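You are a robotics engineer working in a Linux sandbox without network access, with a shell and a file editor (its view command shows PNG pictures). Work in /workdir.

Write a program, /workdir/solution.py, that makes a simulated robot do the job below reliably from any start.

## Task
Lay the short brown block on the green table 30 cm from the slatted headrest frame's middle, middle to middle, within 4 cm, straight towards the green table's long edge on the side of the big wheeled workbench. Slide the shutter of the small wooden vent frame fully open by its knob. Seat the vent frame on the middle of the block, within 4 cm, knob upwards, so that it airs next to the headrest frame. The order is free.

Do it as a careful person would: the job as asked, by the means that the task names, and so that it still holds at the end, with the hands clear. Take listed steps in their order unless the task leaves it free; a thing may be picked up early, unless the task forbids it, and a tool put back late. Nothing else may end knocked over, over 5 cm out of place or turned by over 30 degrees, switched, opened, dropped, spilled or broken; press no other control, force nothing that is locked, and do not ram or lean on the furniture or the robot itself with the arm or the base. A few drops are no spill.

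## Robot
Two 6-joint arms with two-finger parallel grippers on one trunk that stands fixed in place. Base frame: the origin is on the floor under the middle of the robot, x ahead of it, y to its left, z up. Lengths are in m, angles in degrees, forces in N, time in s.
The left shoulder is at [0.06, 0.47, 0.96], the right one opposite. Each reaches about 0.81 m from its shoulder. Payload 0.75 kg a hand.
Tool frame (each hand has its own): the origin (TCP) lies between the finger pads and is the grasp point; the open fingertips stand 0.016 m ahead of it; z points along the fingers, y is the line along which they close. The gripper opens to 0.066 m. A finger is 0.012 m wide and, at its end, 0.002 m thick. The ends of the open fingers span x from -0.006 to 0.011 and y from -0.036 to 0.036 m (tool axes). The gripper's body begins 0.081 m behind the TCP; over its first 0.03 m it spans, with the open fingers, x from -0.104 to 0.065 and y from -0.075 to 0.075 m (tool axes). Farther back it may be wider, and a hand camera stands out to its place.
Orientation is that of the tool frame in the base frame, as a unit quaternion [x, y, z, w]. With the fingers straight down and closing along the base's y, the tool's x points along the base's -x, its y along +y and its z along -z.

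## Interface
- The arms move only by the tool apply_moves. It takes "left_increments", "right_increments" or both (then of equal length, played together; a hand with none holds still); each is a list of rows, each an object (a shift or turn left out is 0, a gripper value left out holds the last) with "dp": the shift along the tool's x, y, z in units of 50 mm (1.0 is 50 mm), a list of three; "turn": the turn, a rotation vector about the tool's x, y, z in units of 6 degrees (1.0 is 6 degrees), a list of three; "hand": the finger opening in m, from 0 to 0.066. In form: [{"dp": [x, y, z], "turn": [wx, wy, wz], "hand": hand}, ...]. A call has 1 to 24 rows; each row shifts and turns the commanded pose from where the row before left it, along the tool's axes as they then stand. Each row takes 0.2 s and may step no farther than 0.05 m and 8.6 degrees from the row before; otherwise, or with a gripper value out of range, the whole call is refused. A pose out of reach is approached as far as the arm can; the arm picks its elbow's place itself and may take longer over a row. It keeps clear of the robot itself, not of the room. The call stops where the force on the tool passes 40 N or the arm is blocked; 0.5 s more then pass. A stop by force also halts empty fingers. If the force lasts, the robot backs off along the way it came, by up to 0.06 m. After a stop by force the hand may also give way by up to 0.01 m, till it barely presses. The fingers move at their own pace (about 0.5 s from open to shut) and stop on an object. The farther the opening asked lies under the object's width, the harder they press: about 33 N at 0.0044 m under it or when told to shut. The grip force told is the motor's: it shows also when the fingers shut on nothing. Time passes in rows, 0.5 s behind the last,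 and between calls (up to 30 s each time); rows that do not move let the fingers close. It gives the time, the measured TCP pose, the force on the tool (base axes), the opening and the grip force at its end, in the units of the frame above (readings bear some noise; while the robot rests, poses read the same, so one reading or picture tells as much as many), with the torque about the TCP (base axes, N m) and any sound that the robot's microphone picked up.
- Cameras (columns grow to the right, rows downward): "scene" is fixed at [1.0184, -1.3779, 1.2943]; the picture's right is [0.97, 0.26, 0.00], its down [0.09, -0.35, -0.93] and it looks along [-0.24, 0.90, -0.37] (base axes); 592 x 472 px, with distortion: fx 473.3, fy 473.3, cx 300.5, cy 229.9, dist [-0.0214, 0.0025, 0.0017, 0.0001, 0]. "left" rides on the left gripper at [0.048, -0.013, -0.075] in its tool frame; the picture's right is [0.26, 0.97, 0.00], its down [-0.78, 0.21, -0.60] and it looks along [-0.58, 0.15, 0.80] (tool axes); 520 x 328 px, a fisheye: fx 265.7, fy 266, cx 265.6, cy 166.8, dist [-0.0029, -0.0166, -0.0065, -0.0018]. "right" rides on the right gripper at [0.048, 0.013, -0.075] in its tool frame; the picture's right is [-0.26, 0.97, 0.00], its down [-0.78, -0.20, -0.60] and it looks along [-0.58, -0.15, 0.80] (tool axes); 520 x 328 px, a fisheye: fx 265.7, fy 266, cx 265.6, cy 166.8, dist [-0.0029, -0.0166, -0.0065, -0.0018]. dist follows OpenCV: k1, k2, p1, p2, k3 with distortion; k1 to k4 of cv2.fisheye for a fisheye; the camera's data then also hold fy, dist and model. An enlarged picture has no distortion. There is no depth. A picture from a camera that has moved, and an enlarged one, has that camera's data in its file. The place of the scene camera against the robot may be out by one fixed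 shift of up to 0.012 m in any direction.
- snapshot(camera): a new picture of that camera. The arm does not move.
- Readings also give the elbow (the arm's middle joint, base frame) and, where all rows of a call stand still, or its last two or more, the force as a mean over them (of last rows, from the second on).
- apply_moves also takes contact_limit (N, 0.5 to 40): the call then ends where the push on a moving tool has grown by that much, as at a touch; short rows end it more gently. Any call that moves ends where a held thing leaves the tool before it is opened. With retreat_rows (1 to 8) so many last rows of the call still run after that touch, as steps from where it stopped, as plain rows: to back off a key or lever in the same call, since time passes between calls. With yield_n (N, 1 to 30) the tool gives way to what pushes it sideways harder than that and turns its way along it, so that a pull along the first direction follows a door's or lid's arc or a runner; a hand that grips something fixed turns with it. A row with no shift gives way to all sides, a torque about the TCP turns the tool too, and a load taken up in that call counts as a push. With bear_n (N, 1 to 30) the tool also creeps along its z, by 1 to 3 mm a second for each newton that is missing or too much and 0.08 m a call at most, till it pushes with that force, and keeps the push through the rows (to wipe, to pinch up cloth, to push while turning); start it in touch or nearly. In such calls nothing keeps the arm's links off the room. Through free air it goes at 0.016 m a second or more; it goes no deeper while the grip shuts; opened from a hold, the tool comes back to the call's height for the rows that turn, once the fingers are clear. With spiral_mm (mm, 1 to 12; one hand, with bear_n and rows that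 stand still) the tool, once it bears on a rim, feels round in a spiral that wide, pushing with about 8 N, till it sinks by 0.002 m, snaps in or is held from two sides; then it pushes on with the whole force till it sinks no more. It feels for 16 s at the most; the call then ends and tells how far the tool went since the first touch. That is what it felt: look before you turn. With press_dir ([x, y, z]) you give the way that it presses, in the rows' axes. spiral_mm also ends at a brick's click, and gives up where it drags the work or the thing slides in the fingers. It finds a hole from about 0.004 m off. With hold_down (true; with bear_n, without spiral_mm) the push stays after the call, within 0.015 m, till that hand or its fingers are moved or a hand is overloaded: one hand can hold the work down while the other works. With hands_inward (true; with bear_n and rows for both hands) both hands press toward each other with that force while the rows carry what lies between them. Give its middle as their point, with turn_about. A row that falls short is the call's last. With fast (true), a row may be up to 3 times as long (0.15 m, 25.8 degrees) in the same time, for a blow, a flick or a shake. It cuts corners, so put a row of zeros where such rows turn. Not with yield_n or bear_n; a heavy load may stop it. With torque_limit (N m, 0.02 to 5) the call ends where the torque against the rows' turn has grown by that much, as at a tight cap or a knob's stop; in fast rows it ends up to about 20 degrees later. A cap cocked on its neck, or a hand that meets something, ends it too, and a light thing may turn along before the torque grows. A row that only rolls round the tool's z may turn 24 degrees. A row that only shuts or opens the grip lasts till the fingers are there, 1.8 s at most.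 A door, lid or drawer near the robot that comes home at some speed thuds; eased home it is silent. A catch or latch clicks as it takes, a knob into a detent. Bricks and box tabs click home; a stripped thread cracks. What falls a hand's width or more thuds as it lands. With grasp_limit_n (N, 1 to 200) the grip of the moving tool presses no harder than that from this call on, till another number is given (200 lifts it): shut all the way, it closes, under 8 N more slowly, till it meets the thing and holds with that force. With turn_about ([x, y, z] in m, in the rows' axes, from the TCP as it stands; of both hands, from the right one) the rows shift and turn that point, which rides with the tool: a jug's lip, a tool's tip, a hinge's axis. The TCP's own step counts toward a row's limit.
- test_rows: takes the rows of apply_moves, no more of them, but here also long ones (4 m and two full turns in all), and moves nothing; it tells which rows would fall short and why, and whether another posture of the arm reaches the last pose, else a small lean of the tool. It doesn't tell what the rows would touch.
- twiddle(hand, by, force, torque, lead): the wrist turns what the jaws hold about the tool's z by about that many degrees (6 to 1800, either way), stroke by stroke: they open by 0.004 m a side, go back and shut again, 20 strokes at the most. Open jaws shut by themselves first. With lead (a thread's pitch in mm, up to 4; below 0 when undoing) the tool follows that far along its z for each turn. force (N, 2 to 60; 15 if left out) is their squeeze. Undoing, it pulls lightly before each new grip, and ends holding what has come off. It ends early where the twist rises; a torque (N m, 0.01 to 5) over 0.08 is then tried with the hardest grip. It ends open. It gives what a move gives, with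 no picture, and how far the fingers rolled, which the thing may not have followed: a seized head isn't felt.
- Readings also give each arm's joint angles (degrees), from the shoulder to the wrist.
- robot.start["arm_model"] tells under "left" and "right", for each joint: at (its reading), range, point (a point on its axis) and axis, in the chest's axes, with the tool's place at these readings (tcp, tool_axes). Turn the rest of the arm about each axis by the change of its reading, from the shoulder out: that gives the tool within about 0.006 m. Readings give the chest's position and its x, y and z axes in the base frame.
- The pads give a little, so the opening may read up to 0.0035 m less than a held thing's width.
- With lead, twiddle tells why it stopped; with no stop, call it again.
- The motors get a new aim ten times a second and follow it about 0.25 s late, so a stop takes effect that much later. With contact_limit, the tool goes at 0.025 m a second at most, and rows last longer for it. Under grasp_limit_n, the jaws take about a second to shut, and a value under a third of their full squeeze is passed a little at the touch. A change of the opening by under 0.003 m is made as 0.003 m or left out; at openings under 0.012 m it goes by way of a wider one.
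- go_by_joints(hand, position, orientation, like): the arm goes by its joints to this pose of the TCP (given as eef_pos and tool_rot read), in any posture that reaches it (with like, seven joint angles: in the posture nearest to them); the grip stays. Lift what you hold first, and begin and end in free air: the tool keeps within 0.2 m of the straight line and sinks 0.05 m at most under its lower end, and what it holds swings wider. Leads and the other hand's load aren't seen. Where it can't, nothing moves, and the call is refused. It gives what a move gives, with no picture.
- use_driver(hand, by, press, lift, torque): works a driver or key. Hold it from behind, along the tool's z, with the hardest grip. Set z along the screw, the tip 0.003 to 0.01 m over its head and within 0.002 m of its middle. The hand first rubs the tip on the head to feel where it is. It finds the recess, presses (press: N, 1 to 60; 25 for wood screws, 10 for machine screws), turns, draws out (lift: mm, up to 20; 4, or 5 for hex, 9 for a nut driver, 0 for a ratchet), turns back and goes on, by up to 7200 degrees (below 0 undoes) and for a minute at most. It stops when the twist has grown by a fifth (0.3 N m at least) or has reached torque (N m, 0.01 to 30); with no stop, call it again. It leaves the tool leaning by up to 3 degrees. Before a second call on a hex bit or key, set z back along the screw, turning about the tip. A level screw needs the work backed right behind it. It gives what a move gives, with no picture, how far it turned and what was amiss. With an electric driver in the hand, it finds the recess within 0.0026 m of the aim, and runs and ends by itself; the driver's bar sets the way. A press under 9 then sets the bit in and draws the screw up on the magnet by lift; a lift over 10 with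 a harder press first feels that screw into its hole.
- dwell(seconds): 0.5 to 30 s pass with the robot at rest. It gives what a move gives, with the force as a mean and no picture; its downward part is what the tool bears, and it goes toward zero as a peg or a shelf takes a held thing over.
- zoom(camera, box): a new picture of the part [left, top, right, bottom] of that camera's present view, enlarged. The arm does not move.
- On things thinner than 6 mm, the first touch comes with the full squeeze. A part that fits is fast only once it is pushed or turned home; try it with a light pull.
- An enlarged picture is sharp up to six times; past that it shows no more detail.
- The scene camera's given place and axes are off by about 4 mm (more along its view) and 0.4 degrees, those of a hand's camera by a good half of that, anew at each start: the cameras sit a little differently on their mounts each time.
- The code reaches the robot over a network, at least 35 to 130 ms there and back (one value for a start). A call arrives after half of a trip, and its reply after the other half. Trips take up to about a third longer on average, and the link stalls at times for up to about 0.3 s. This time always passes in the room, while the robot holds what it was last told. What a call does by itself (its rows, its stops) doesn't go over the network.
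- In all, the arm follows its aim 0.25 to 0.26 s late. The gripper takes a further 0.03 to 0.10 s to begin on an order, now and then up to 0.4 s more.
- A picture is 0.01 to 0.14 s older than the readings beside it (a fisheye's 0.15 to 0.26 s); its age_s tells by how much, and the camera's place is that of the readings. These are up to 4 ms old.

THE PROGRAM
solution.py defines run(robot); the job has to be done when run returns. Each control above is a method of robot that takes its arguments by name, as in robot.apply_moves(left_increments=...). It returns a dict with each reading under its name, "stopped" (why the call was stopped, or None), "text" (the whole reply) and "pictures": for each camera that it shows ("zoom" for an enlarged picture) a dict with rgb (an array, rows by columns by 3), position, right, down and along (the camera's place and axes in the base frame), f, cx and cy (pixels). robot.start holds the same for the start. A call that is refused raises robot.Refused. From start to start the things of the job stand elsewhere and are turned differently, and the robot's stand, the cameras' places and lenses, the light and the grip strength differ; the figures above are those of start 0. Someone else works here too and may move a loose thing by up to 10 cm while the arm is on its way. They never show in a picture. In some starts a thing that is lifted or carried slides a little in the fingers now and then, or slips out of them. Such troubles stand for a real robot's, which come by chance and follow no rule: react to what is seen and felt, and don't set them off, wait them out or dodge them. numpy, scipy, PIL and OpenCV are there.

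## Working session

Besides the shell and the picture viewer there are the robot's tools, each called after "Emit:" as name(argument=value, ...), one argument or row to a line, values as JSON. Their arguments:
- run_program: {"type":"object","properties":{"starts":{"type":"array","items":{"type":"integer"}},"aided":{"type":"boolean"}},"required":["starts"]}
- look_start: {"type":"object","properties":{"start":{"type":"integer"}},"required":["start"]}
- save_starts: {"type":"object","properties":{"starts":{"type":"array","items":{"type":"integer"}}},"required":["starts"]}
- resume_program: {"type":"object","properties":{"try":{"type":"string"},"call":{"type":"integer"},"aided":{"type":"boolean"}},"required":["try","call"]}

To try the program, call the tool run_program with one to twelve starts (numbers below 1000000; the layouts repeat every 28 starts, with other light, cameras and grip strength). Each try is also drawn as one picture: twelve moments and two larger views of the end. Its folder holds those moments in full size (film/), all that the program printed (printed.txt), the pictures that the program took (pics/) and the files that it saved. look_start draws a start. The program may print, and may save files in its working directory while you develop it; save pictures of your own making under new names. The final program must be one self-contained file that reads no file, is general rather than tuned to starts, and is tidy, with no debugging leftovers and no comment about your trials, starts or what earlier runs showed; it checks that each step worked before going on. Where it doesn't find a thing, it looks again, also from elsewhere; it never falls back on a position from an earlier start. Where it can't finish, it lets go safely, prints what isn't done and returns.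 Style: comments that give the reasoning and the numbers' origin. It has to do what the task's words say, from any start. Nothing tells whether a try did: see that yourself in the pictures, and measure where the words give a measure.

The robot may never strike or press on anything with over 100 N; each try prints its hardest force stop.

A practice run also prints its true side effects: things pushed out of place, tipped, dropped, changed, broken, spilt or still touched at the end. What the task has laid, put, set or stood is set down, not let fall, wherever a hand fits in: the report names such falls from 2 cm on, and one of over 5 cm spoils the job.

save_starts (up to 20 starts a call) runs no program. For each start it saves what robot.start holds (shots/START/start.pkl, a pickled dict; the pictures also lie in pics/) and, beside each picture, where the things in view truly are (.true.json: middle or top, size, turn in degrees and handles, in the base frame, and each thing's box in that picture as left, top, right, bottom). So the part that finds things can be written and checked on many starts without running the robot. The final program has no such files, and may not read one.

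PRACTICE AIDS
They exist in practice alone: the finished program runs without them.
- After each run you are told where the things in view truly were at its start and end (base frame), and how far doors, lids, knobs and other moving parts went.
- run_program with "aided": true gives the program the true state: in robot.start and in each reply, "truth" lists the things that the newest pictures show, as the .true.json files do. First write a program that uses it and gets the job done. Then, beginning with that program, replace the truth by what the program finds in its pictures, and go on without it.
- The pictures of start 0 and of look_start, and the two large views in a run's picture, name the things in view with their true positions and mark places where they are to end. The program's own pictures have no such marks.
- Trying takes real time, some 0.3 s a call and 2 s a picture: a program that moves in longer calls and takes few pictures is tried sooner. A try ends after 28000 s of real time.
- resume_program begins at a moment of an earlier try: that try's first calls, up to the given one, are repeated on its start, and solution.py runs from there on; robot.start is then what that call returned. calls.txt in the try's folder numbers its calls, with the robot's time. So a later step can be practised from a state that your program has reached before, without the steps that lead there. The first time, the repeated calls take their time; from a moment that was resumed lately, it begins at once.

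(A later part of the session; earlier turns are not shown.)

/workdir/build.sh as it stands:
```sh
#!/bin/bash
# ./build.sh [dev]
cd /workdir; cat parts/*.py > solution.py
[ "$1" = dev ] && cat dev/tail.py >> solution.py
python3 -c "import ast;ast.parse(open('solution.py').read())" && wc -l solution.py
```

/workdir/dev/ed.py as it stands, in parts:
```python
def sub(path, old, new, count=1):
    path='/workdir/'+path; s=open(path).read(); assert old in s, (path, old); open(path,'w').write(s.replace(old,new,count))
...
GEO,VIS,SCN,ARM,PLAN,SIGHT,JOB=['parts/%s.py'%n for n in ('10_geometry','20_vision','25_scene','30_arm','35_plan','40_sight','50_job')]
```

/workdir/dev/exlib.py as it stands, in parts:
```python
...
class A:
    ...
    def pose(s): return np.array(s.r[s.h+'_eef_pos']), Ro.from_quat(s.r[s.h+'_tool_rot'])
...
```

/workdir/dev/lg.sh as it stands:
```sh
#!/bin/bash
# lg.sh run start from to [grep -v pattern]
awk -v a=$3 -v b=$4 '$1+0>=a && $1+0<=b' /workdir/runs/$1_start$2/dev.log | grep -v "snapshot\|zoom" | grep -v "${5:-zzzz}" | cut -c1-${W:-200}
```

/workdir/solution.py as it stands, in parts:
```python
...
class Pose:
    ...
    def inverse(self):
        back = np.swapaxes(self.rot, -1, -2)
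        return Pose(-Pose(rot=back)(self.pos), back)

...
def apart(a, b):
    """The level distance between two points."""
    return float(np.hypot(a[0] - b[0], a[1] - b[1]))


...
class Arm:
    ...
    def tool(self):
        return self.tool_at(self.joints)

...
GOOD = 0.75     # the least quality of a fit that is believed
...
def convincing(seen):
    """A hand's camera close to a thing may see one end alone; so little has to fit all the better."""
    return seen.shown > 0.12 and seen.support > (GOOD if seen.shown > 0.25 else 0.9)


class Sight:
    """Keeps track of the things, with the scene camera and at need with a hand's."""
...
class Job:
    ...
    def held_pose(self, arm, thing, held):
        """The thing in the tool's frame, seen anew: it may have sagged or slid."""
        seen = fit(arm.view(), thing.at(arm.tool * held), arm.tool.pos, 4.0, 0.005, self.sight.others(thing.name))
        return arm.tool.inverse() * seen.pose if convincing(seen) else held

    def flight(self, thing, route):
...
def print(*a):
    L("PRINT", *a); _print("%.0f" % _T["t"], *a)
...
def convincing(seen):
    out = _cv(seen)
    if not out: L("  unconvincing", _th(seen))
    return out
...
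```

View /workdir/runs/018_start27/film.png

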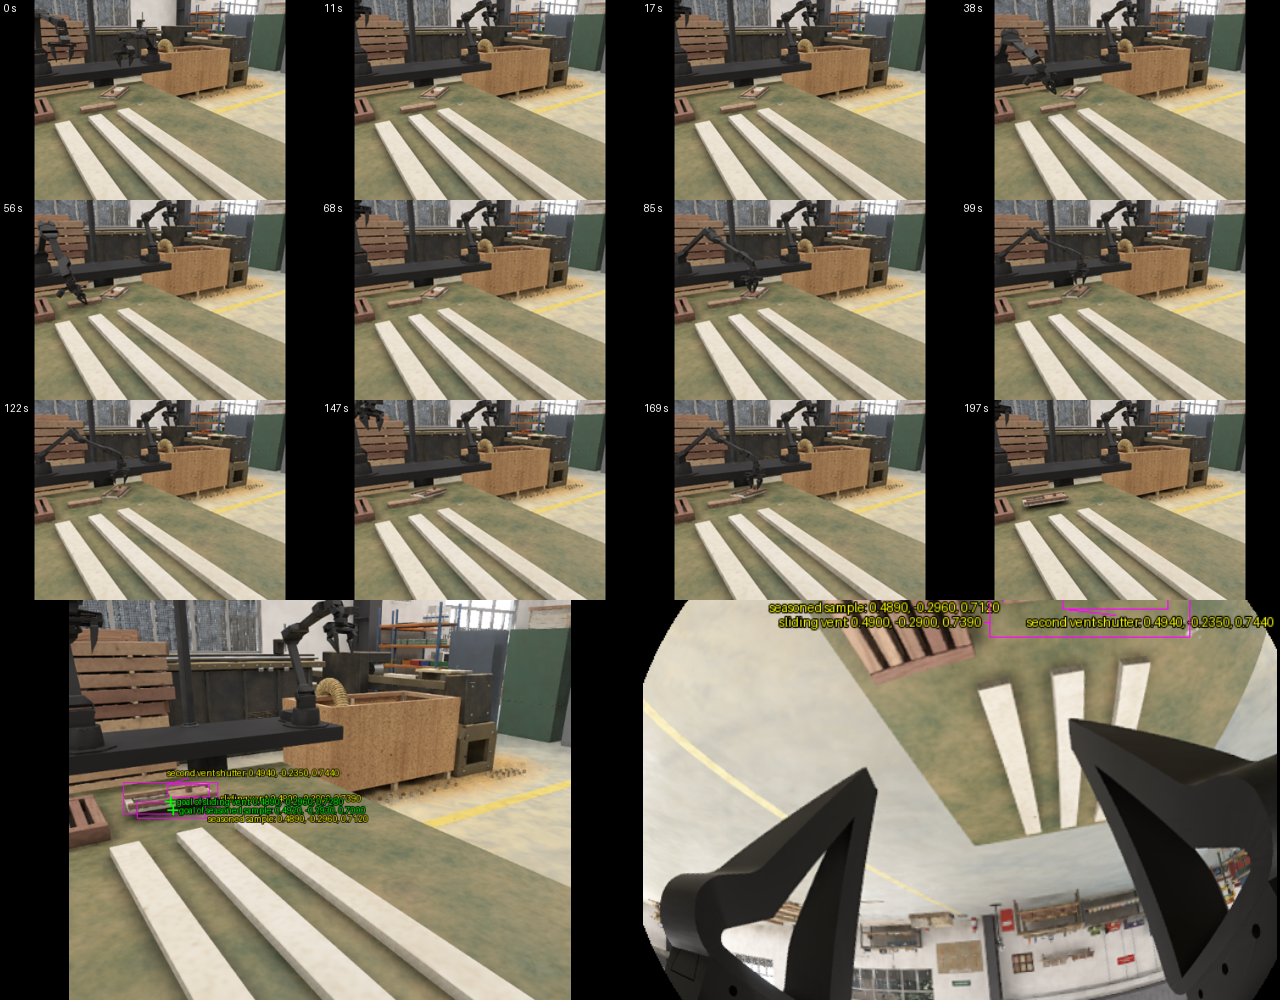

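```bash
cd /workdir && for d in runs/01[4-8]_start*; do grep -A1 "unconvincing" $d/dev.log | grep -B1 " held same" | grep -v "^--" | awk -v d=$d '{print d, $0}' | sed 's/runs\///' | cut -c1-260; done | head -90
```

```text
015_start18  184.5   unconvincing vent [0.4231 0.0864 0.7381] yaw -168.8 tilt 0.6 slide 0.1146 sup 0.64 shown 0.35
015_start18  184.5 held same [-39.4 -49.8  28.3] -> vent [0.423  0.0863 0.7382] yaw -168.8 tilt 0.4 slide 0.1145 sup 0.98 shown 1.00 TRUE [0.432, 0.083, 0.752] yaw -169.0 tilt 0 0.115
015_start18  187.3   unconvincing vent [0.4456 0.0155 0.7364] yaw -161.5 tilt 0.5 slide 0.1146 sup 0.60 shown 0.46
015_start18  187.3 held same [-39.4 -49.8  28.3] -> vent [0.4456 0.0156 0.7366] yaw -161.5 tilt 0.4 slide 0.1145 sup 0.98 shown 1.00 TRUE [0.453, 0.012, 0.75] yaw -162.0 tilt 0 0.115
015_start18  189.3   unconvincing vent [ 0.4599 -0.0172  0.7389] yaw -158.0 tilt 0.3 slide 0.1146 sup 0.66 shown 0.49
015_start18  189.3 held same [-39.4 -49.8  28.3] -> vent [ 0.4599 -0.0172  0.7392] yaw -158.0 tilt 0.3 slide 0.1145 sup 0.98 shown 1.00 TRUE [0.467, -0.021, 0.751] yaw -158.0 tilt 0 0.115
016_start28   53.8   unconvincing block [ 0.3865 -0.1609  0.7169] yaw 124.2 tilt 0.2 slide 0.0000 sup 0.66 shown 0.48
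016_start28   53.8 held same [-12.7  -0.2  38.5] -> block [ 0.3865 -0.1609  0.7167] yaw 124.2 tilt 0.2 slide 0.0000 sup 1.00 shown 0.94 TRUE [0.394, -0.158, 0.73] yaw -56.0 tilt 1 
016_start30  166.2   unconvincing vent [ 0.3807 -0.0279  0.7223] yaw -92.1 tilt 0.7 slide 0.1138 sup 0.84 shown 0.23
016_start30  166.2 held same [65.7 28.1 11. ] -> vent [ 0.381  -0.0281  0.722 ] yaw -92.2 tilt 0.8 slide 0.1150 sup 0.89 shown 1.00 TRUE [0.389, -0.033, 0.735] yaw -93.0 tilt 2 0.1139
016_start47  124.4   unconvincing vent [ 0.3143 -0.307   0.7419] yaw -163.0 tilt 0.4 slide 0.1146 sup 0.85 shown 0.23
016_start47  124.4 held same [-64.8   0.7  13.7] -> vent [ 0.3142 -0.3068  0.7423] yaw -162.9 tilt 0.6 slide 0.1145 sup 0.97 shown 0.98 TRUE [0.322, -0.312, 0.756] yaw -163.0 tilt 0 0.115
016_start47  127.1   unconvincing vent [ 0.2933 -0.3807  0.7411] yaw -167.9 tilt 1.1 slide 0.1147 sup 0.77 shown 0.17
016_start47  127.1 held same [-64.8   0.7  13.7] -> vent [ 0.2929 -0.3808  0.7422] yaw -168.1 tilt 0.4 slide 0.1145 sup 0.97 shown 0.98 TRUE [0.301, -0.386, 0.756] yaw -168.0 tilt 0 0.115
016_start47  129.8   unconvincing vent [ 0.2697 -0.4557  0.7398] yaw -173.2 tilt 0.8 slide 0.1143 sup 0.72 shown 0.19
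016_start47  129.8 held same [-64.8   0.7  13.7] -> vent [ 0.2695 -0.4559  0.7406] yaw -173.3 tilt 0.5 slide 0.1145 sup 0.97 shown 0.98 TRUE [0.278, -0.462, 0.755] yaw -173.0 tilt 0 0.115
016_start47  132.1   unconvincing vent [ 0.2572 -0.5108  0.7406] yaw -176.9 tilt 0.6 slide 0.1138 sup 0.31 shown 0.19
016_start47  132.1 held same [-64.8   0.7  13.7] -> vent [ 0.2553 -0.5108  0.7401] yaw -176.8 tilt 0.1 slide 0.1145 sup 0.97 shown 0.98 TRUE [0.265, -0.517, 0.755] yaw -177.0 tilt 1 0.115
017_start2   77.2   unconvincing block [ 0.5619 -0.0099  0.7275] yaw 95.6 tilt 0.6 slide 0.0000 sup 0.48 shown 0.85
017_start2   77.2 held same [11.  -0.1 20.1] -> block [0.5564 0.0468 0.727 ] yaw 95.6 tilt 1.0 slide 0.0000 sup 1.00 shown 1.00 TRUE [0.549, 0.052, 0.74] yaw -85.0 tilt 1 
017_start2  171.3   unconvincing vent [ 0.4889 -0.0105  0.7354] yaw -102.9 tilt 0.7 slide 0.1170 sup 0.73 shown 0.35
017_start2  171.3 held same [-23.1  -0.6  70.5] -> vent [ 0.4886 -0.0114  0.7355] yaw -102.8 tilt 0.6 slide 0.1148 sup 1.00 shown 0.94 TRUE [0.481, -0.005, 0.749] yaw -103.0 tilt 1 0.115
017_start2  222.0   unconvincing vent [0.5501 0.0324 0.7515] yaw -83.8 tilt 0.7 slide 0.1151 sup 0.65 shown 0.55
017_start2  222.0 held same [ 0.8 49.7 50.7] -> vent [0.5504 0.0318 0.7525] yaw -83.3 tilt 1.1 slide 0.1142 sup 0.95 shown 0.79 TRUE [0.552, 0.039, 0.771] yaw -83.0 tilt 2 0.1149
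017_start27  128.5   unconvincing vent [ 0.3562 -0.0327  0.7251] yaw 136.1 tilt 1.0 slide 0.1143 sup 0.90 shown 0.16
017_start27  128.5 held same [61.4  1.9 42.2] -> vent [ 0.3553 -0.0338  0.7252] yaw 136.4 tilt 1.4 slide 0.1143 sup 0.99 shown 1.00 TRUE [0.372, -0.028, 0.739] yaw 136.0 tilt 1 0.115
017_start27  132.8   unconvincing vent [ 0.3986 -0.1015  0.7432] yaw 122.7 tilt 0.9 slide 0.1143 sup 0.90 shown 0.16
017_start27  132.8 held same [61.4  1.9 42.2] -> vent [ 0.3973 -0.1025  0.7434] yaw 123.0 tilt 0.6 slide 0.1143 sup 0.99 shown 1.00 TRUE [0.415, -0.096, 0.757] yaw 123.0 tilt 1 0.115
018_start2  185.1   unconvincing vent [0.4451 0.0089 0.7252] yaw -90.4 tilt 2.5 slide 0.1146 sup 0.79 shown 0.19
018_start2  185.1 held same [68.3 28.2  6.8] -> vent [0.446  0.008  0.7244] yaw -92.0 tilt 1.6 slide 0.1148 sup 0.98 shown 0.78 TRUE [0.439, 0.014, 0.739] yaw -91.0 tilt 3 0.1149
018_start2  189.0   unconvincing vent [0.5232 0.0278 0.7524] yaw -91.8 tilt 1.1 slide 0.1143 sup 0.75 shown 0.22
018_start2  189.0 held same [68.3 28.2  6.8] -> vent [0.5237 0.0267 0.7509] yaw -93.3 tilt 0.9 slide 0.1148 sup 0.98 shown 0.78 TRUE [0.517, 0.033, 0.765] yaw -92.0 tilt 1 0.1148
018_start2  192.9   unconvincing vent [0.5566 0.0397 0.7391] yaw -92.1 tilt 1.3 slide 0.1144 sup 0.79 shown 0.23
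018_start2  192.9 held same [68.3 28.2  6.8] -> vent [0.5571 0.0387 0.7377] yaw -93.7 tilt 0.4 slide 0.1148 sup 0.98 shown 0.78 TRUE [0.551, 0.045, 0.752] yaw -92.0 tilt 1 0.1148
018_start27  128.1   unconvincing vent [ 0.3515 -0.0358  0.7252] yaw 136.2 tilt 1.9 slide 0.1144 sup 0.87 shown 0.17
018_start27  128.1 held same [61.2 -0.8 40.8] -> vent [ 0.3527 -0.0361  0.7257] yaw 136.0 tilt 2.0 slide 0.1143 sup 1.00 shown 0.99 TRUE [0.368, -0.031, 0.739] yaw 136.0 tilt 2 0.1149
018_start27  132.4   unconvincing vent [ 0.3921 -0.1048  0.7417] yaw 123.2 tilt 0.8 slide 0.1145 sup 0.88 shown 0.17
018_start27  132.4 held same [61.2 -0.8 40.8] -> vent [ 0.3929 -0.1054  0.7423] yaw 123.0 tilt 0.4 slide 0.1143 sup 1.00 shown 0.99 TRUE [0.409, -0.1, 0.756] yaw 123.0 tilt 1 0.1149
018_start27  172.2   unconvincing vent [ 0.3878 -0.1024  0.7297] yaw 122.7 tilt 1.0 slide 0.1143 sup 0.88 shown 0.16
018_start27  172.2 held same [60.7  0.6 41.1] -> vent [ 0.3873 -0.1025  0.7285] yaw 122.7 tilt 0.5 slide 0.1142 sup 0.98 shown 0.91 TRUE [0.402, -0.096, 0.743] yaw 123.0 tilt 1 0.115
018_start27  176.3   unconvincing vent [ 0.4212 -0.1754  0.738 ] yaw 108.6 tilt 3.2 slide 0.1140 sup 0.88 shown 0.16
018_start27  176.3 held same [60.7  0.6 41.1] -> vent [ 0.422  -0.1773  0.7416] yaw 109.1 tilt 0.3 slide 0.1142 sup 0.98 shown 0.91 TRUE [0.437, -0.17, 0.75] yaw 109.0 tilt 4 0.115
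018_start27  179.4   unconvincing vent [ 0.4512 -0.2472  0.7363] yaw 95.3 tilt 3.5 slide 0.1141 sup 0.89 shown 0.15
018_start27  179.4 held same [60.7  0.6 41.1] -> vent [ 0.4516 -0.2493  0.74  ] yaw 95.8 tilt 0.6 slide 0.1142 sup 0.98 shown 0.91 TRUE [0.468, -0.242, 0.749] yaw 95.0 tilt 4 0.115
018_start27  181.8   unconvincing vent [ 0.4759 -0.2996  0.7438] yaw 85.1 tilt 3.3 slide 0.1140 sup 0.89 shown 0.16
018_start27  181.8 held same [60.7  0.6 41.1] -> vent [ 0.4757 -0.3016  0.7476] yaw 85.5 tilt 0.2 slide 0.1142 sup 0.98 shown 0.91 TRUE [0.494, -0.294, 0.756] yaw 85.0 tilt 4 0.115
```

```bash
cd /workdir && cat dev/ed.py | head -30 && python3 - <<'E'
import sys; sys.path.insert(0,'dev')
from ed import *
sub(JOB,'''        return arm.tool.inverse() * seen.pose if convincing(seen) else held
''','''        return arm.tool.inverse() * seen.pose if seen.support > GOOD and seen.shown > 0.12 else held
''')
E
cat > dev/fault_moved.py <<'E'
# dev only: report once that the block was moved, late in the vent's flight
_wm, _G = Sight.was_moved, {"n": 0}
def _moved(self, name, shown):
    out = _wm(self, name, shown)
    if shown == 0.4 and _G["n"] == 0 and apart(self.things["vent"].pose.pos, self.things["block"].pose.pos) < 0.12:
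        _G["n"] = 1; print("TEST: pretending that the block was moved"); return True
    return out
Sight.was_moved = _moved
E
./build.sh dev && cat dev/fault_moved.py >> solution.py
```

```text
def sub(path, old, new, count=1):
    path='/workdir/'+path; s=open(path).read(); assert old in s, (path, old); open(path,'w').write(s.replace(old,new,count))
def between(path, a, b, new):
    path='/workdir/'+path; s=open(path).read(); i=s.index(a); j=s.index(b,i); open(path,'w').write(s[:i]+new+s[j:])
GEO,VIS,SCN,ARM,PLAN,SIGHT,JOB=['parts/%s.py'%n for n in ('10_geometry','20_vision','25_scene','30_arm','35_plan','40_sight','50_job')]
1538 solution.py
```

Emit:
run_program(
  starts=[19,15,20,4],
  aided=true,
)

```text
start 19: the program ran to its end; ended at 780 s after 556 calls; force stops 1, the hardest at 43 N; side effects: none; picture: runs/019_start19/film.png
truly, at the start (base frame, m): seasoned sample middle [0.395, -0.491, 0.712], turned 139.0 degrees; green steel table top [0.495, -0.742, 0.7], turned 135.0 degrees; second vent shutter middle [0.42, -0.137, 0.719], slid to 0.0 (shut 0.0, open 0.115); sliding vent middle [0.367, -0.162, 0.714], turned -155.0 degrees
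truly, at the end (base frame, m): seasoned sample middle [0.26, -0.406, 0.712], turned 152.0 degrees; green steel table top [0.495, -0.742, 0.7], turned 135.0 degrees; second vent shutter middle [0.218, -0.379, 0.744], slid to 0.113 (shut 0.0, open 0.115); sliding vent middle [0.265, -0.408, 0.739], turned 147.0 degrees
truly, parts that move: second vent shutter slides from 0 (shut) to 115 (open) mm: 0 at the start, 0 to 115 on the way, 113 at the end
goal [ 0.2398 -0.5282  0.7   ] table -45.2 boards -42.0
30 Carrying the block with the right hand.
65 Opening the shutter with the right hand.
99 Carrying the vent with the right hand.
117 Trouble: the vent slipped out of the fingers.
123 Opening the shutter with the right hand.
153 Carrying the vent with the right hand.
173 Trouble: the vent slipped out of the fingers.
180 Opening the shutter with the right hand.
186 Trouble: the vent is not where it was seen.
194 Opening the shutter with the right hand.
224 Carrying the vent with the right hand.
237 Trouble: the vent slipped out of the fingers.
244 Opening the shutter with the right hand.
273 Carrying the vent with the right hand.
291 Trouble: the vent slipped out of the fingers.
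299 Carrying the vent with the right hand.
316 TEST: pretending that the block was moved
316 Trouble: the block was moved.
316 Trouble: the vent is taken back and set down.
333 Carrying the vent with the right hand.
348 Trouble: the vent slipped out of the fingers.
354 Carrying the vent with the right hand.
387 Dragging the vent with the right hand.
396 Trouble: the vent is not where it was seen.
hand_fit headrest True
419 Dragging the vent with the right hand.
433 Trouble: the vent is not where it was seen.
hand_fit headrest True
456 Dragging the vent with the right hand.
hand_fit headrest True
hand_fit vent True
525 Carrying the vent with the right hand.
531 Trouble: the vent is not where it was seen.
hand_fit vent True
hand_fit block False
hand_fit vent True
hand_fit block False
775 Trouble: the block can't be found.
780 Not done: lay the block, seat the vent.
calls 556 cpu 154

start 15: the program ran to its end; ended at 252 s after 204 calls; force stops 0; side effects: none; picture: runs/019_start15/film.png
truly, at the start (base frame, m): seasoned sample middle [0.568, 0.134, 0.712], turned 133.0 degrees; green steel table top [0.625, 0.374, 0.7], turned -90.0 degrees; second vent shutter middle [0.262, -0.062, 0.719], slid to 0.0 (shut 0.0, open 0.115); sliding vent middle [0.308, -0.097, 0.714], turned -37.0 degrees
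truly, at the end (base frame, m): seasoned sample middle [0.584, -0.076, 0.712], turned 55.0 degrees; green steel table top [0.625, 0.374, 0.7], turned -90.0 degrees; second vent shutter middle [0.574, -0.124, 0.744], slid to 0.1135 (shut 0.0, open 0.115); sliding vent middle [0.593, -0.072, 0.739], turned -111.0 degrees
truly, parts that move: second vent shutter slides from 0 (shut) to 115 (open) mm: 0 at the start, 0 to 115 on the way, 113.5 at the end
goal [ 0.5817 -0.0831  0.7   ] table 90.3 boards 92.0
30 Carrying the block with the left hand.
39 Trouble: the block is not where it was seen.
47 Carrying the block with the left hand.
87 Carrying the block with the right hand.
129 Opening the shutter with the right hand.
162 Carrying the vent with the right hand.
187 TEST: pretending that the block was moved
187 Trouble: the block was moved.
187 Trouble: the vent is taken back and set down.
209 Carrying the vent with the right hand.
252 The job is done.
calls 204 cpu 24

start 20: the program ran to its end; ended at 275 s after 220 calls; force stops 0; side effects: none; picture: runs/019_start20/film.png
truly, at the start (base frame, m): seasoned sample middle [0.587, 0.147, 0.712], turned -93.0 degrees; green steel table top [0.874, -0.225, 0.7], turned 180.0 degrees; second vent shutter middle [0.458, 0.238, 0.719], slid to 0.0 (shut 0.0, open 0.115); sliding vent middle [0.4, 0.238, 0.714], turned 180.0 degrees; cabin headrest middle [0.555, -0.277, 0.722], turned 180.0 degrees
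truly, at the end (base frame, m): seasoned sample middle [0.564, 0.026, 0.712], turned -136.0 degrees; green steel table top [0.874, -0.225, 0.7], turned 180.0 degrees; second vent shutter middle [0.528, -0.003, 0.744], slid to 0.115 (shut 0.0, open 0.115); sliding vent middle [0.577, 0.026, 0.739], turned -150.0 degrees
truly, parts that move: second vent shutter slides from 0 (shut) to 115 (open) mm: 0 at the start, 0 to 115 on the way, 115 at the end
goal [0.5527 0.0206 0.7   ] table 0.1 boards 1.5
27 Dragging the block with the left hand.
37 Trouble: the block is not where it was seen.
45 Dragging the block with the left hand.
76 Carrying the block with the right hand.
117 Opening the shutter with the left hand.
151 Carrying the vent with the left hand.
180 TEST: pretending that the block was moved
180 Trouble: the block was moved.
180 Trouble: the vent is taken back and set down.
202 Opening the shutter with the left hand.
232 Carrying the vent with the left hand.
274 The job is done.
calls 220 cpu 25

start 4: the program ran to its end; ended at 196 s after 164 calls; force stops 0; side effects: none; picture: runs/019_start4/film.png
truly, at the start (base frame, m): seasoned sample middle [0.618, -0.102, 0.712], turned -163.0 degrees; green steel table top [0.874, -0.225, 0.7], turned 180.0 degrees; second vent shutter middle [0.458, 0.184, 0.719], slid to 0.0 (shut 0.0, open 0.115); sliding vent middle [0.4, 0.184, 0.714], turned 180.0 degrees; cabin headrest middle [0.457, -0.341, 0.722], turned 180.0 degrees
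truly, at the end (base frame, m): seasoned sample middle [0.461, -0.045, 0.712], turned -162.0 degrees; green steel table top [0.874, -0.225, 0.7], turned 180.0 degrees; second vent shutter middle [0.417, -0.033, 0.744], slid to 0.1147 (shut 0.0, open 0.115); sliding vent middle [0.472, -0.045, 0.739], turned 168.0 degrees
truly, parts that move: second vent shutter slides from 0 (shut) to 115 (open) mm: 0 at the start, 0 to 115 on the way, 114.7 at the end
goal [ 0.4602 -0.0422  0.7   ] table 0.4 boards 0.0
23 Carrying the block with the right hand.
33 Trouble: the block is not where it was seen.
41 Carrying the block with the right hand.
80 Opening the shutter with the left hand.
112 Carrying the vent with the left hand.
133 TEST: pretending that the block was moved
133 Trouble: the block was moved.
133 Trouble: the vent is taken back and set down.
153 Carrying the vent with the left hand.
190 The job is done.
calls 164 cpu 25
```

```bash
cd /workdir && W=230 dev/lg.sh 019 19 95 180 "near\|settle"
```

```text
  95.3    #76 r 5 rows [0.3003, -0.1933, 0.839] F [0.3, -1.4, -11.2] gap 0.05  
  99.0    #77 r 15 rows [0.3483, -0.4652, 1.1821] F [2.3, 2.3, -7.0] gap 0.0661  
  99.0 scene_fit headrest headrest [ 0.0272 -0.7425  0.7033] yaw 134.7 tilt 0.3 slide 0.0000 sup 0.95 shown 0.44 TRUE [0.038, -0.727, 0.722] yaw 135.0 tilt 0 
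  99.0 scene_fit vent vent [ 0.3424 -0.1872  0.6994] yaw -153.0 tilt 0.1 slide 0.1164 sup 0.98 shown 1.00 TRUE [0.357, -0.169, 0.714] yaw -153.0 tilt 0 0.115
  99.0 scene_fit block block [ 0.2453 -0.5239  0.7024] yaw 154.9 tilt 0.2 slide 0.0000 sup 1.00 shown 0.90 TRUE [0.252, -0.512, 0.712] yaw 154.0 tilt 0 
  99.0 PRINT Carrying the vent with the right hand.
  99.0 PLAN r tilt -24 at [55. -2. 41.] yaw -150 via 0 dyaw -67 to [ 0.2444 -0.5312  0.725 ] q [[49.0, 42.0, 95.0, -2.0, 68.0, -5.0], [-6.0, 16.0, 144.0, 3.0, 44.0, 3.0]]
 102.9    #81 r 14 rows [0.3295, -0.1679, 0.8487] F [-11.6, -13.8, 0.1] gap 0.0661  
 102.9 meet True bias [ 0.1 -0.5  0.2 -1.2 -1.  -0.4] offset [-18.2 -15.1  -1.7] tool in thing [ 22.9 -15.7 148.5] TRUE [0.357, -0.169, 0.714] yaw -153.0 tilt 0 0.115
 104.4    #83 r 4 rows [0.3155, -0.1829, 0.8028] F [2.2, 3.4, 5.5] gap 0.0661  
 104.4 meet True bias [ 0.2 -0.4  0.2 -1.3 -1.  -0.3] offset [-19.1 -15.5  -2. ] tool in thing [ 43.2  -8.9 101.9] TRUE [0.357, -0.169, 0.714] yaw -153.0 tilt 0 0.115
 105.7    #85 r 3 rows [0.3103, -0.1927, 0.779] F [-0.9, -0.6, 5.0] gap 0.0661  
 105.7 meet True bias [ 0.2 -0.5  0.2 -1.3 -1.  -0.5] offset [-18.5 -15.4  -1.9] tool in thing [51.3 -2.2 78.3] TRUE [0.357, -0.169, 0.714] yaw -153.0 tilt 0 0.115
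 106.8    #87 r 2 rows [0.3084, -0.194, 0.7712] F [3.5, 2.3, 4.9] gap 0.0661  
 106.8 meet True bias [ 0.1 -0.4  0.2 -1.2 -0.9 -0.4] offset [-18.1 -15.3  -2.2] tool in thing [53.8 -1.9 70. ] TRUE [0.357, -0.169, 0.714] yaw -153.0 tilt 0 0.115
 108.5    #89 r 3 rows [0.3074, -0.1952, 0.7693] F [4.0, 4.3, 3.8] gap 0.05  
 110.2    #90 r 6 rows [0.3062, -0.1949, 0.7426] F [2.7, 2.0, 5.0] gap 0.05  
 111.6    #91 r 3 rows [0.3063, -0.195, 0.7422] F [-0.7, -0.8, 6.3] gap 0.021  
 112.8    #92 r 3 rows [0.295, -0.2024, 0.7498] F [11.2, 12.8, -12.1] gap 0.021  
 112.8 held  [-59.7 -28.7  17.2] -> vent [ 0.3304 -0.1939  0.7073] yaw -153.4 tilt 0.3 slide 0.1146 sup 0.98 shown 1.00 TRUE [0.344, -0.176, 0.721] yaw -153.0 tilt 1 0.115
 113.8    #94 r 2 rows [0.3003, -0.1989, 0.7572] F [-2.4, -0.7, -11.8] gap 0.021  
 116.6    #96 r 9 rows [0.2848, -0.2548, 0.7612] F [-1.1, -1.2, -0.4] gap 0.0 stopped in row 9 (right hand): the held thing left the tool; the commanded pose is now the measured one ['stopped in row 9 (right hand): the held thing 
 116.6 PRINT Trouble: the vent slipped out of the fingers.
 117.5    #97 r 2 rows [0.2849, -0.2548, 0.7613] F [-1.3, -0.4, 0.2] gap 0.0  
 119.1    #98 r 5 rows [0.2826, -0.2563, 0.7918] F [-1.3, -1.6, -9.5] gap 0.0  
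 120.7    #99 r 5 rows [0.3069, -0.2361, 0.861] F [-1.1, 0.1, -8.7] gap 0.0  
 123.4    #100 r 11 rows [0.3496, -0.4732, 1.1804] F [3.2, 0.4, -7.7] gap 0.0655  
 123.4 scene_fit headrest headrest [ 0.0277 -0.7419  0.7033] yaw 134.7 tilt 0.3 slide 0.0000 sup 0.91 shown 0.47 TRUE [0.038, -0.727, 0.722] yaw 135.0 tilt 0 
 123.4 scene_fit vent vent [ 0.3279 -0.2387  0.6985] yaw -161.7 tilt 0.4 slide 0.1106 sup 0.99 shown 0.96 TRUE [0.345, -0.218, 0.714] yaw -161.0 tilt 0 0.1126
 123.4 scene_fit block block [ 0.2449 -0.5244  0.7023] yaw 155.0 tilt 0.2 slide 0.0000 sup 1.00 shown 0.88 TRUE [0.252, -0.512, 0.712] yaw 154.0 tilt 0 
 123.4 PRINT Opening the shutter with the right hand.
 123.4 PLAN r tilt 0 at [50.  0. 41.] yaw 180 via 0 dyaw 0 to [ 0.3117 -0.2427  0.7   ] q [[44.0, 26.0, 124.0, 1.0, 31.0, 26.0], [45.0, 25.0, 128.0, 1.0, 29.0, 28.0]]
 126.8    #104 r 12 rows [0.2967, -0.2302, 0.8555] F [2.1, 1.1, 6.3] gap 0.0655  
 126.8 meet True bias [ 0.1 -0.5  0.2 -0.9 -0.8 -0.5] offset [-17.7 -16.1  -0.9] tool in thing [ 48.7  -6.2 156.5] TRUE [0.345, -0.218, 0.714] yaw -161.0 tilt 0 0.1126
 128.3    #106 r 4 rows [0.2974, -0.2371, 0.8003] F [1.5, 3.0, 7.4] gap 0.0655  
 128.3 meet True bias [ 0.1 -0.4  0.2 -0.8 -0.6 -0.7] offset [-16.5 -15.5  -0.8] tool in thing [ 49.7   0.3 101.1] TRUE [0.345, -0.218, 0.714] yaw -161.0 tilt 0 0.1126
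 129.6    #108 r 3 rows [0.2964, -0.2363, 0.7788] F [2.2, 1.1, 6.0] gap 0.0655  
 129.6 meet True bias [ 0.1 -0.4  0.2 -0.8 -0.6 -0.6] offset [-16.8 -15.6  -1.1] tool in thing [50.7 -1.  79.3] TRUE [0.345, -0.218, 0.714] yaw -161.0 tilt 0 0.1126
 130.6    #110 r 2 rows [0.2974, -0.2375, 0.7694] F [1.8, 3.4, 6.1] gap 0.0655  
 130.6 meet True bias [ 0.1 -0.4  0.2 -0.8 -0.6 -0.6] offset [-17.1 -15.6  -1.1] tool in thing [50.4  0.3 69.9] TRUE [0.345, -0.218, 0.714] yaw -161.0 tilt 0 0.1126
 132.1    #112 r 3 rows [0.2971, -0.2381, 0.7688] F [-1.9, -0.8, 4.0] gap 0.0504  
 133.9    #113 r 6 rows [0.2965, -0.2378, 0.7411] F [-7.4, -7.7, 7.1] gap 0.0504  
 135.2    #114 r 3 rows [0.2968, -0.237, 0.7409] F [-5.9, -5.2, 5.8] gap 0.021  
 136.2    #115 r 2 rows [0.3, -0.2358, 0.7406] F [-6.9, -7.7, 15.1] gap 0.021  
 137.1    #116 r 2 rows [0.3017, -0.2353, 0.7392] F [-7.0, -7.5, 18.2] gap 0.021  
 138.1    #117 r 2 rows [0.3026, -0.235, 0.7384] F [-4.6, -7.5, 20.3] gap 0.021  
 139.0    #118 r 2 rows [0.305, -0.2347, 0.7384] F [-6.2, -10.4, 26.1] gap 0.021  
 140.0    #119 r 2 rows [0.3072, -0.2338, 0.7382] F [-6.1, -11.8, 31.9] gap 0.021  
 140.0 bear_down depth 15 z - start -2.6 push 31.9
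 141.2    #120 r 3 rows [0.3021, -0.2355, 0.7381] F [10.4, -0.3, 22.3] gap 0.021  
 142.1    #121 r 2 rows [0.2952, -0.238, 0.7381] F [9.9, 0.6, 21.7] gap 0.021  
 143.1    #122 r 2 rows [0.2922, -0.2374, 0.7386] F [14.6, 2.2, 16.1] gap 0.021  
 144.0    #123 r 2 rows [0.285, -0.2372, 0.7384] F [16.7, 6.5, 15.3] gap 0.021  
 145.2    #124 r 3 rows [0.2856, -0.2367, 0.7386] F [2.8, 2.6, -2.5] gap 0.0213  
 146.9    #125 r 3 rows [0.2858, -0.2363, 0.7391] F [3.2, 3.8, 1.2] gap 0.05  
 148.7    #126 r 6 rows [0.2848, -0.2384, 0.769] F [-2.5, -1.8, -11.1] gap 0.05  
 150.2    #127 r 5 rows [0.2817, -0.2384, 0.8395] F [1.9, 1.3, -9.6] gap 0.05  
 153.0    #128 r 11 rows [0.351, -0.4723, 1.179] F [2.4, 1.5, -8.3] gap 0.0661  
 153.0 scene_fit headrest headrest [ 0.0276 -0.742   0.7032] yaw 134.7 tilt 0.3 slide 0.0000 sup 0.93 shown 0.47 TRUE [0.038, -0.727, 0.722] yaw 135.0 tilt 0 
 153.0 scene_fit vent vent [ 0.3222 -0.2405  0.6993] yaw -160.1 tilt 0.3 slide 0.1152 sup 0.99 shown 1.00 TRUE [0.338, -0.221, 0.714] yaw -160.0 tilt 0 0.1146
 153.0 scene_fit block block [ 0.2461 -0.5228  0.7028] yaw 154.9 tilt 0.2 slide 0.0000 sup 1.00 shown 0.87 TRUE [0.252, -0.512, 0.712] yaw 154.0 tilt 0 
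 153.0 PRINT Carrying the vent with the right hand.
 153.0 PLAN r tilt -24 at [53.  0. 41.] yaw 180 via 0 dyaw -15 to [ 0.2494 -0.5274  0.725 ] q [[40.0, 36.0, 108.0, 10.0, 59.0, 14.0], [-10.0, 16.0, 145.0, -8.0, 44.0, -6.0]]
 156.4    #132 r 12 rows [0.3201, -0.224, 0.8528] F [2.2, 0.6, 6.3] gap 0.0661  
 156.4 meet True bias [ 0.1 -0.4  0.2 -1.2 -0.9 -0.4] offset [-18.1 -15.8  -1.7] tool in thing [ 17.1  -4.6 151.6] TRUE [0.338, -0.221, 0.714] yaw -160.0 tilt 0 0.1146
 157.9    #134 r 4 rows [0.2988, -0.237, 0.8027] F [2.5, 2.5, 6.2] gap 0.0661  
 157.9 meet True bias [ 0.1 -0.4  0.2 -1.1 -0.8 -0.4] offset [-17.6 -15.6  -2. ] tool in thing [ 41.6   0.3 100.9] TRUE [0.338, -0.221, 0.714] yaw -160.0 tilt 0 0.1146
 159.2    #136 r 3 rows [0.2921, -0.2385, 0.7809] F [2.0, 1.5, 5.8] gap 0.0661  
 159.2 meet True bias [ 0.1 -0.4  0.2 -1.1 -0.8 -0.5] offset [-17.8 -15.4  -1.8] tool in thing [48.5 -0.8 79.4] TRUE [0.338, -0.221, 0.714] yaw -160.0 tilt 0 0.1146
 160.3    #138 r 2 rows [0.2883, -0.241, 0.7722] F [3.1, 2.6, 6.0] gap 0.0661  
 160.3 meet True bias [ 0.1 -0.4  0.3 -1.1 -0.7 -0.4] offset [-17.6 -15.5  -1.9] tool in thing [53.1  0.3 70.5] TRUE [0.338, -0.221, 0.714] yaw -160.0 tilt 0 0.1146
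 161.8    #140 r 3 rows [0.2878, -0.2412, 0.7717] F [2.2, 0.8, 5.6] gap 0.05  
 163.5    #141 r 6 rows [0.2867, -0.2414, 0.7418] F [-8.4, -6.9, 7.0] gap 0.05  
 164.9    #142 r 3 rows [0.2873, -0.2411, 0.7416] F [-5.8, -5.7, 6.5] gap 0.021  
 166.1    #143 r 3 rows [0.2781, -0.245, 0.7505] F [10.9, 7.4, -14.0] gap 0.021  
 166.1 held  [-65.7   0.6  16.1] -> vent [ 0.3129 -0.2437  0.7066] yaw -159.7 tilt 2.3 slide 0.1145 sup 0.99 shown 1.00 TRUE [0.328, -0.226, 0.72] yaw -160.0 tilt 3 0.115
 167.2    #145 r 2 rows [0.2796, -0.2449, 0.7572] F [12.1, 9.2, -11.5] gap 0.0206  
 169.8    #147 r 10 rows [0.2671, -0.3126, 0.7828] F [10.4, 7.0, -12.5] gap 0.0203  
 169.8 held  [-69.4   6.6  39.3] -> vent [ 0.2975 -0.3105  0.7182] yaw -157.8 tilt 8.0 slide 0.1145 sup 0.99 shown 1.00 TRUE [0.315, -0.292, 0.731] yaw -158.0 tilt 7 0.115
 171.3    #149 r 4 rows [0.2686, -0.3157, 0.8136] F [13.1, 7.3, -11.4] gap 0.0203  
 173.0    #151 r 9 rows [0.2623, -0.3371, 0.8144] F [-1.2, -1.5, 0.0] gap 0.0 stopped in row 3 (right hand): the held thing left the tool; the commanded pose is now the measured one ['stopped in row 3 (right hand): the held thing 
 173.0 PRINT Trouble: the vent slipped out of the fingers.
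 173.9    #152 r 2 rows [0.2623, -0.337, 0.8144] F [-2.4, -2.3, 0.1] gap 0.0  
 175.5    #153 r 5 rows [0.2599, -0.3376, 0.8464] F [-1.1, -0.1, -11.7] gap 0.0  
 177.1    #154 r 5 rows [0.2849, -0.3296, 0.9136] F [-0.2, 1.3, -10.7] gap 0.0  
```

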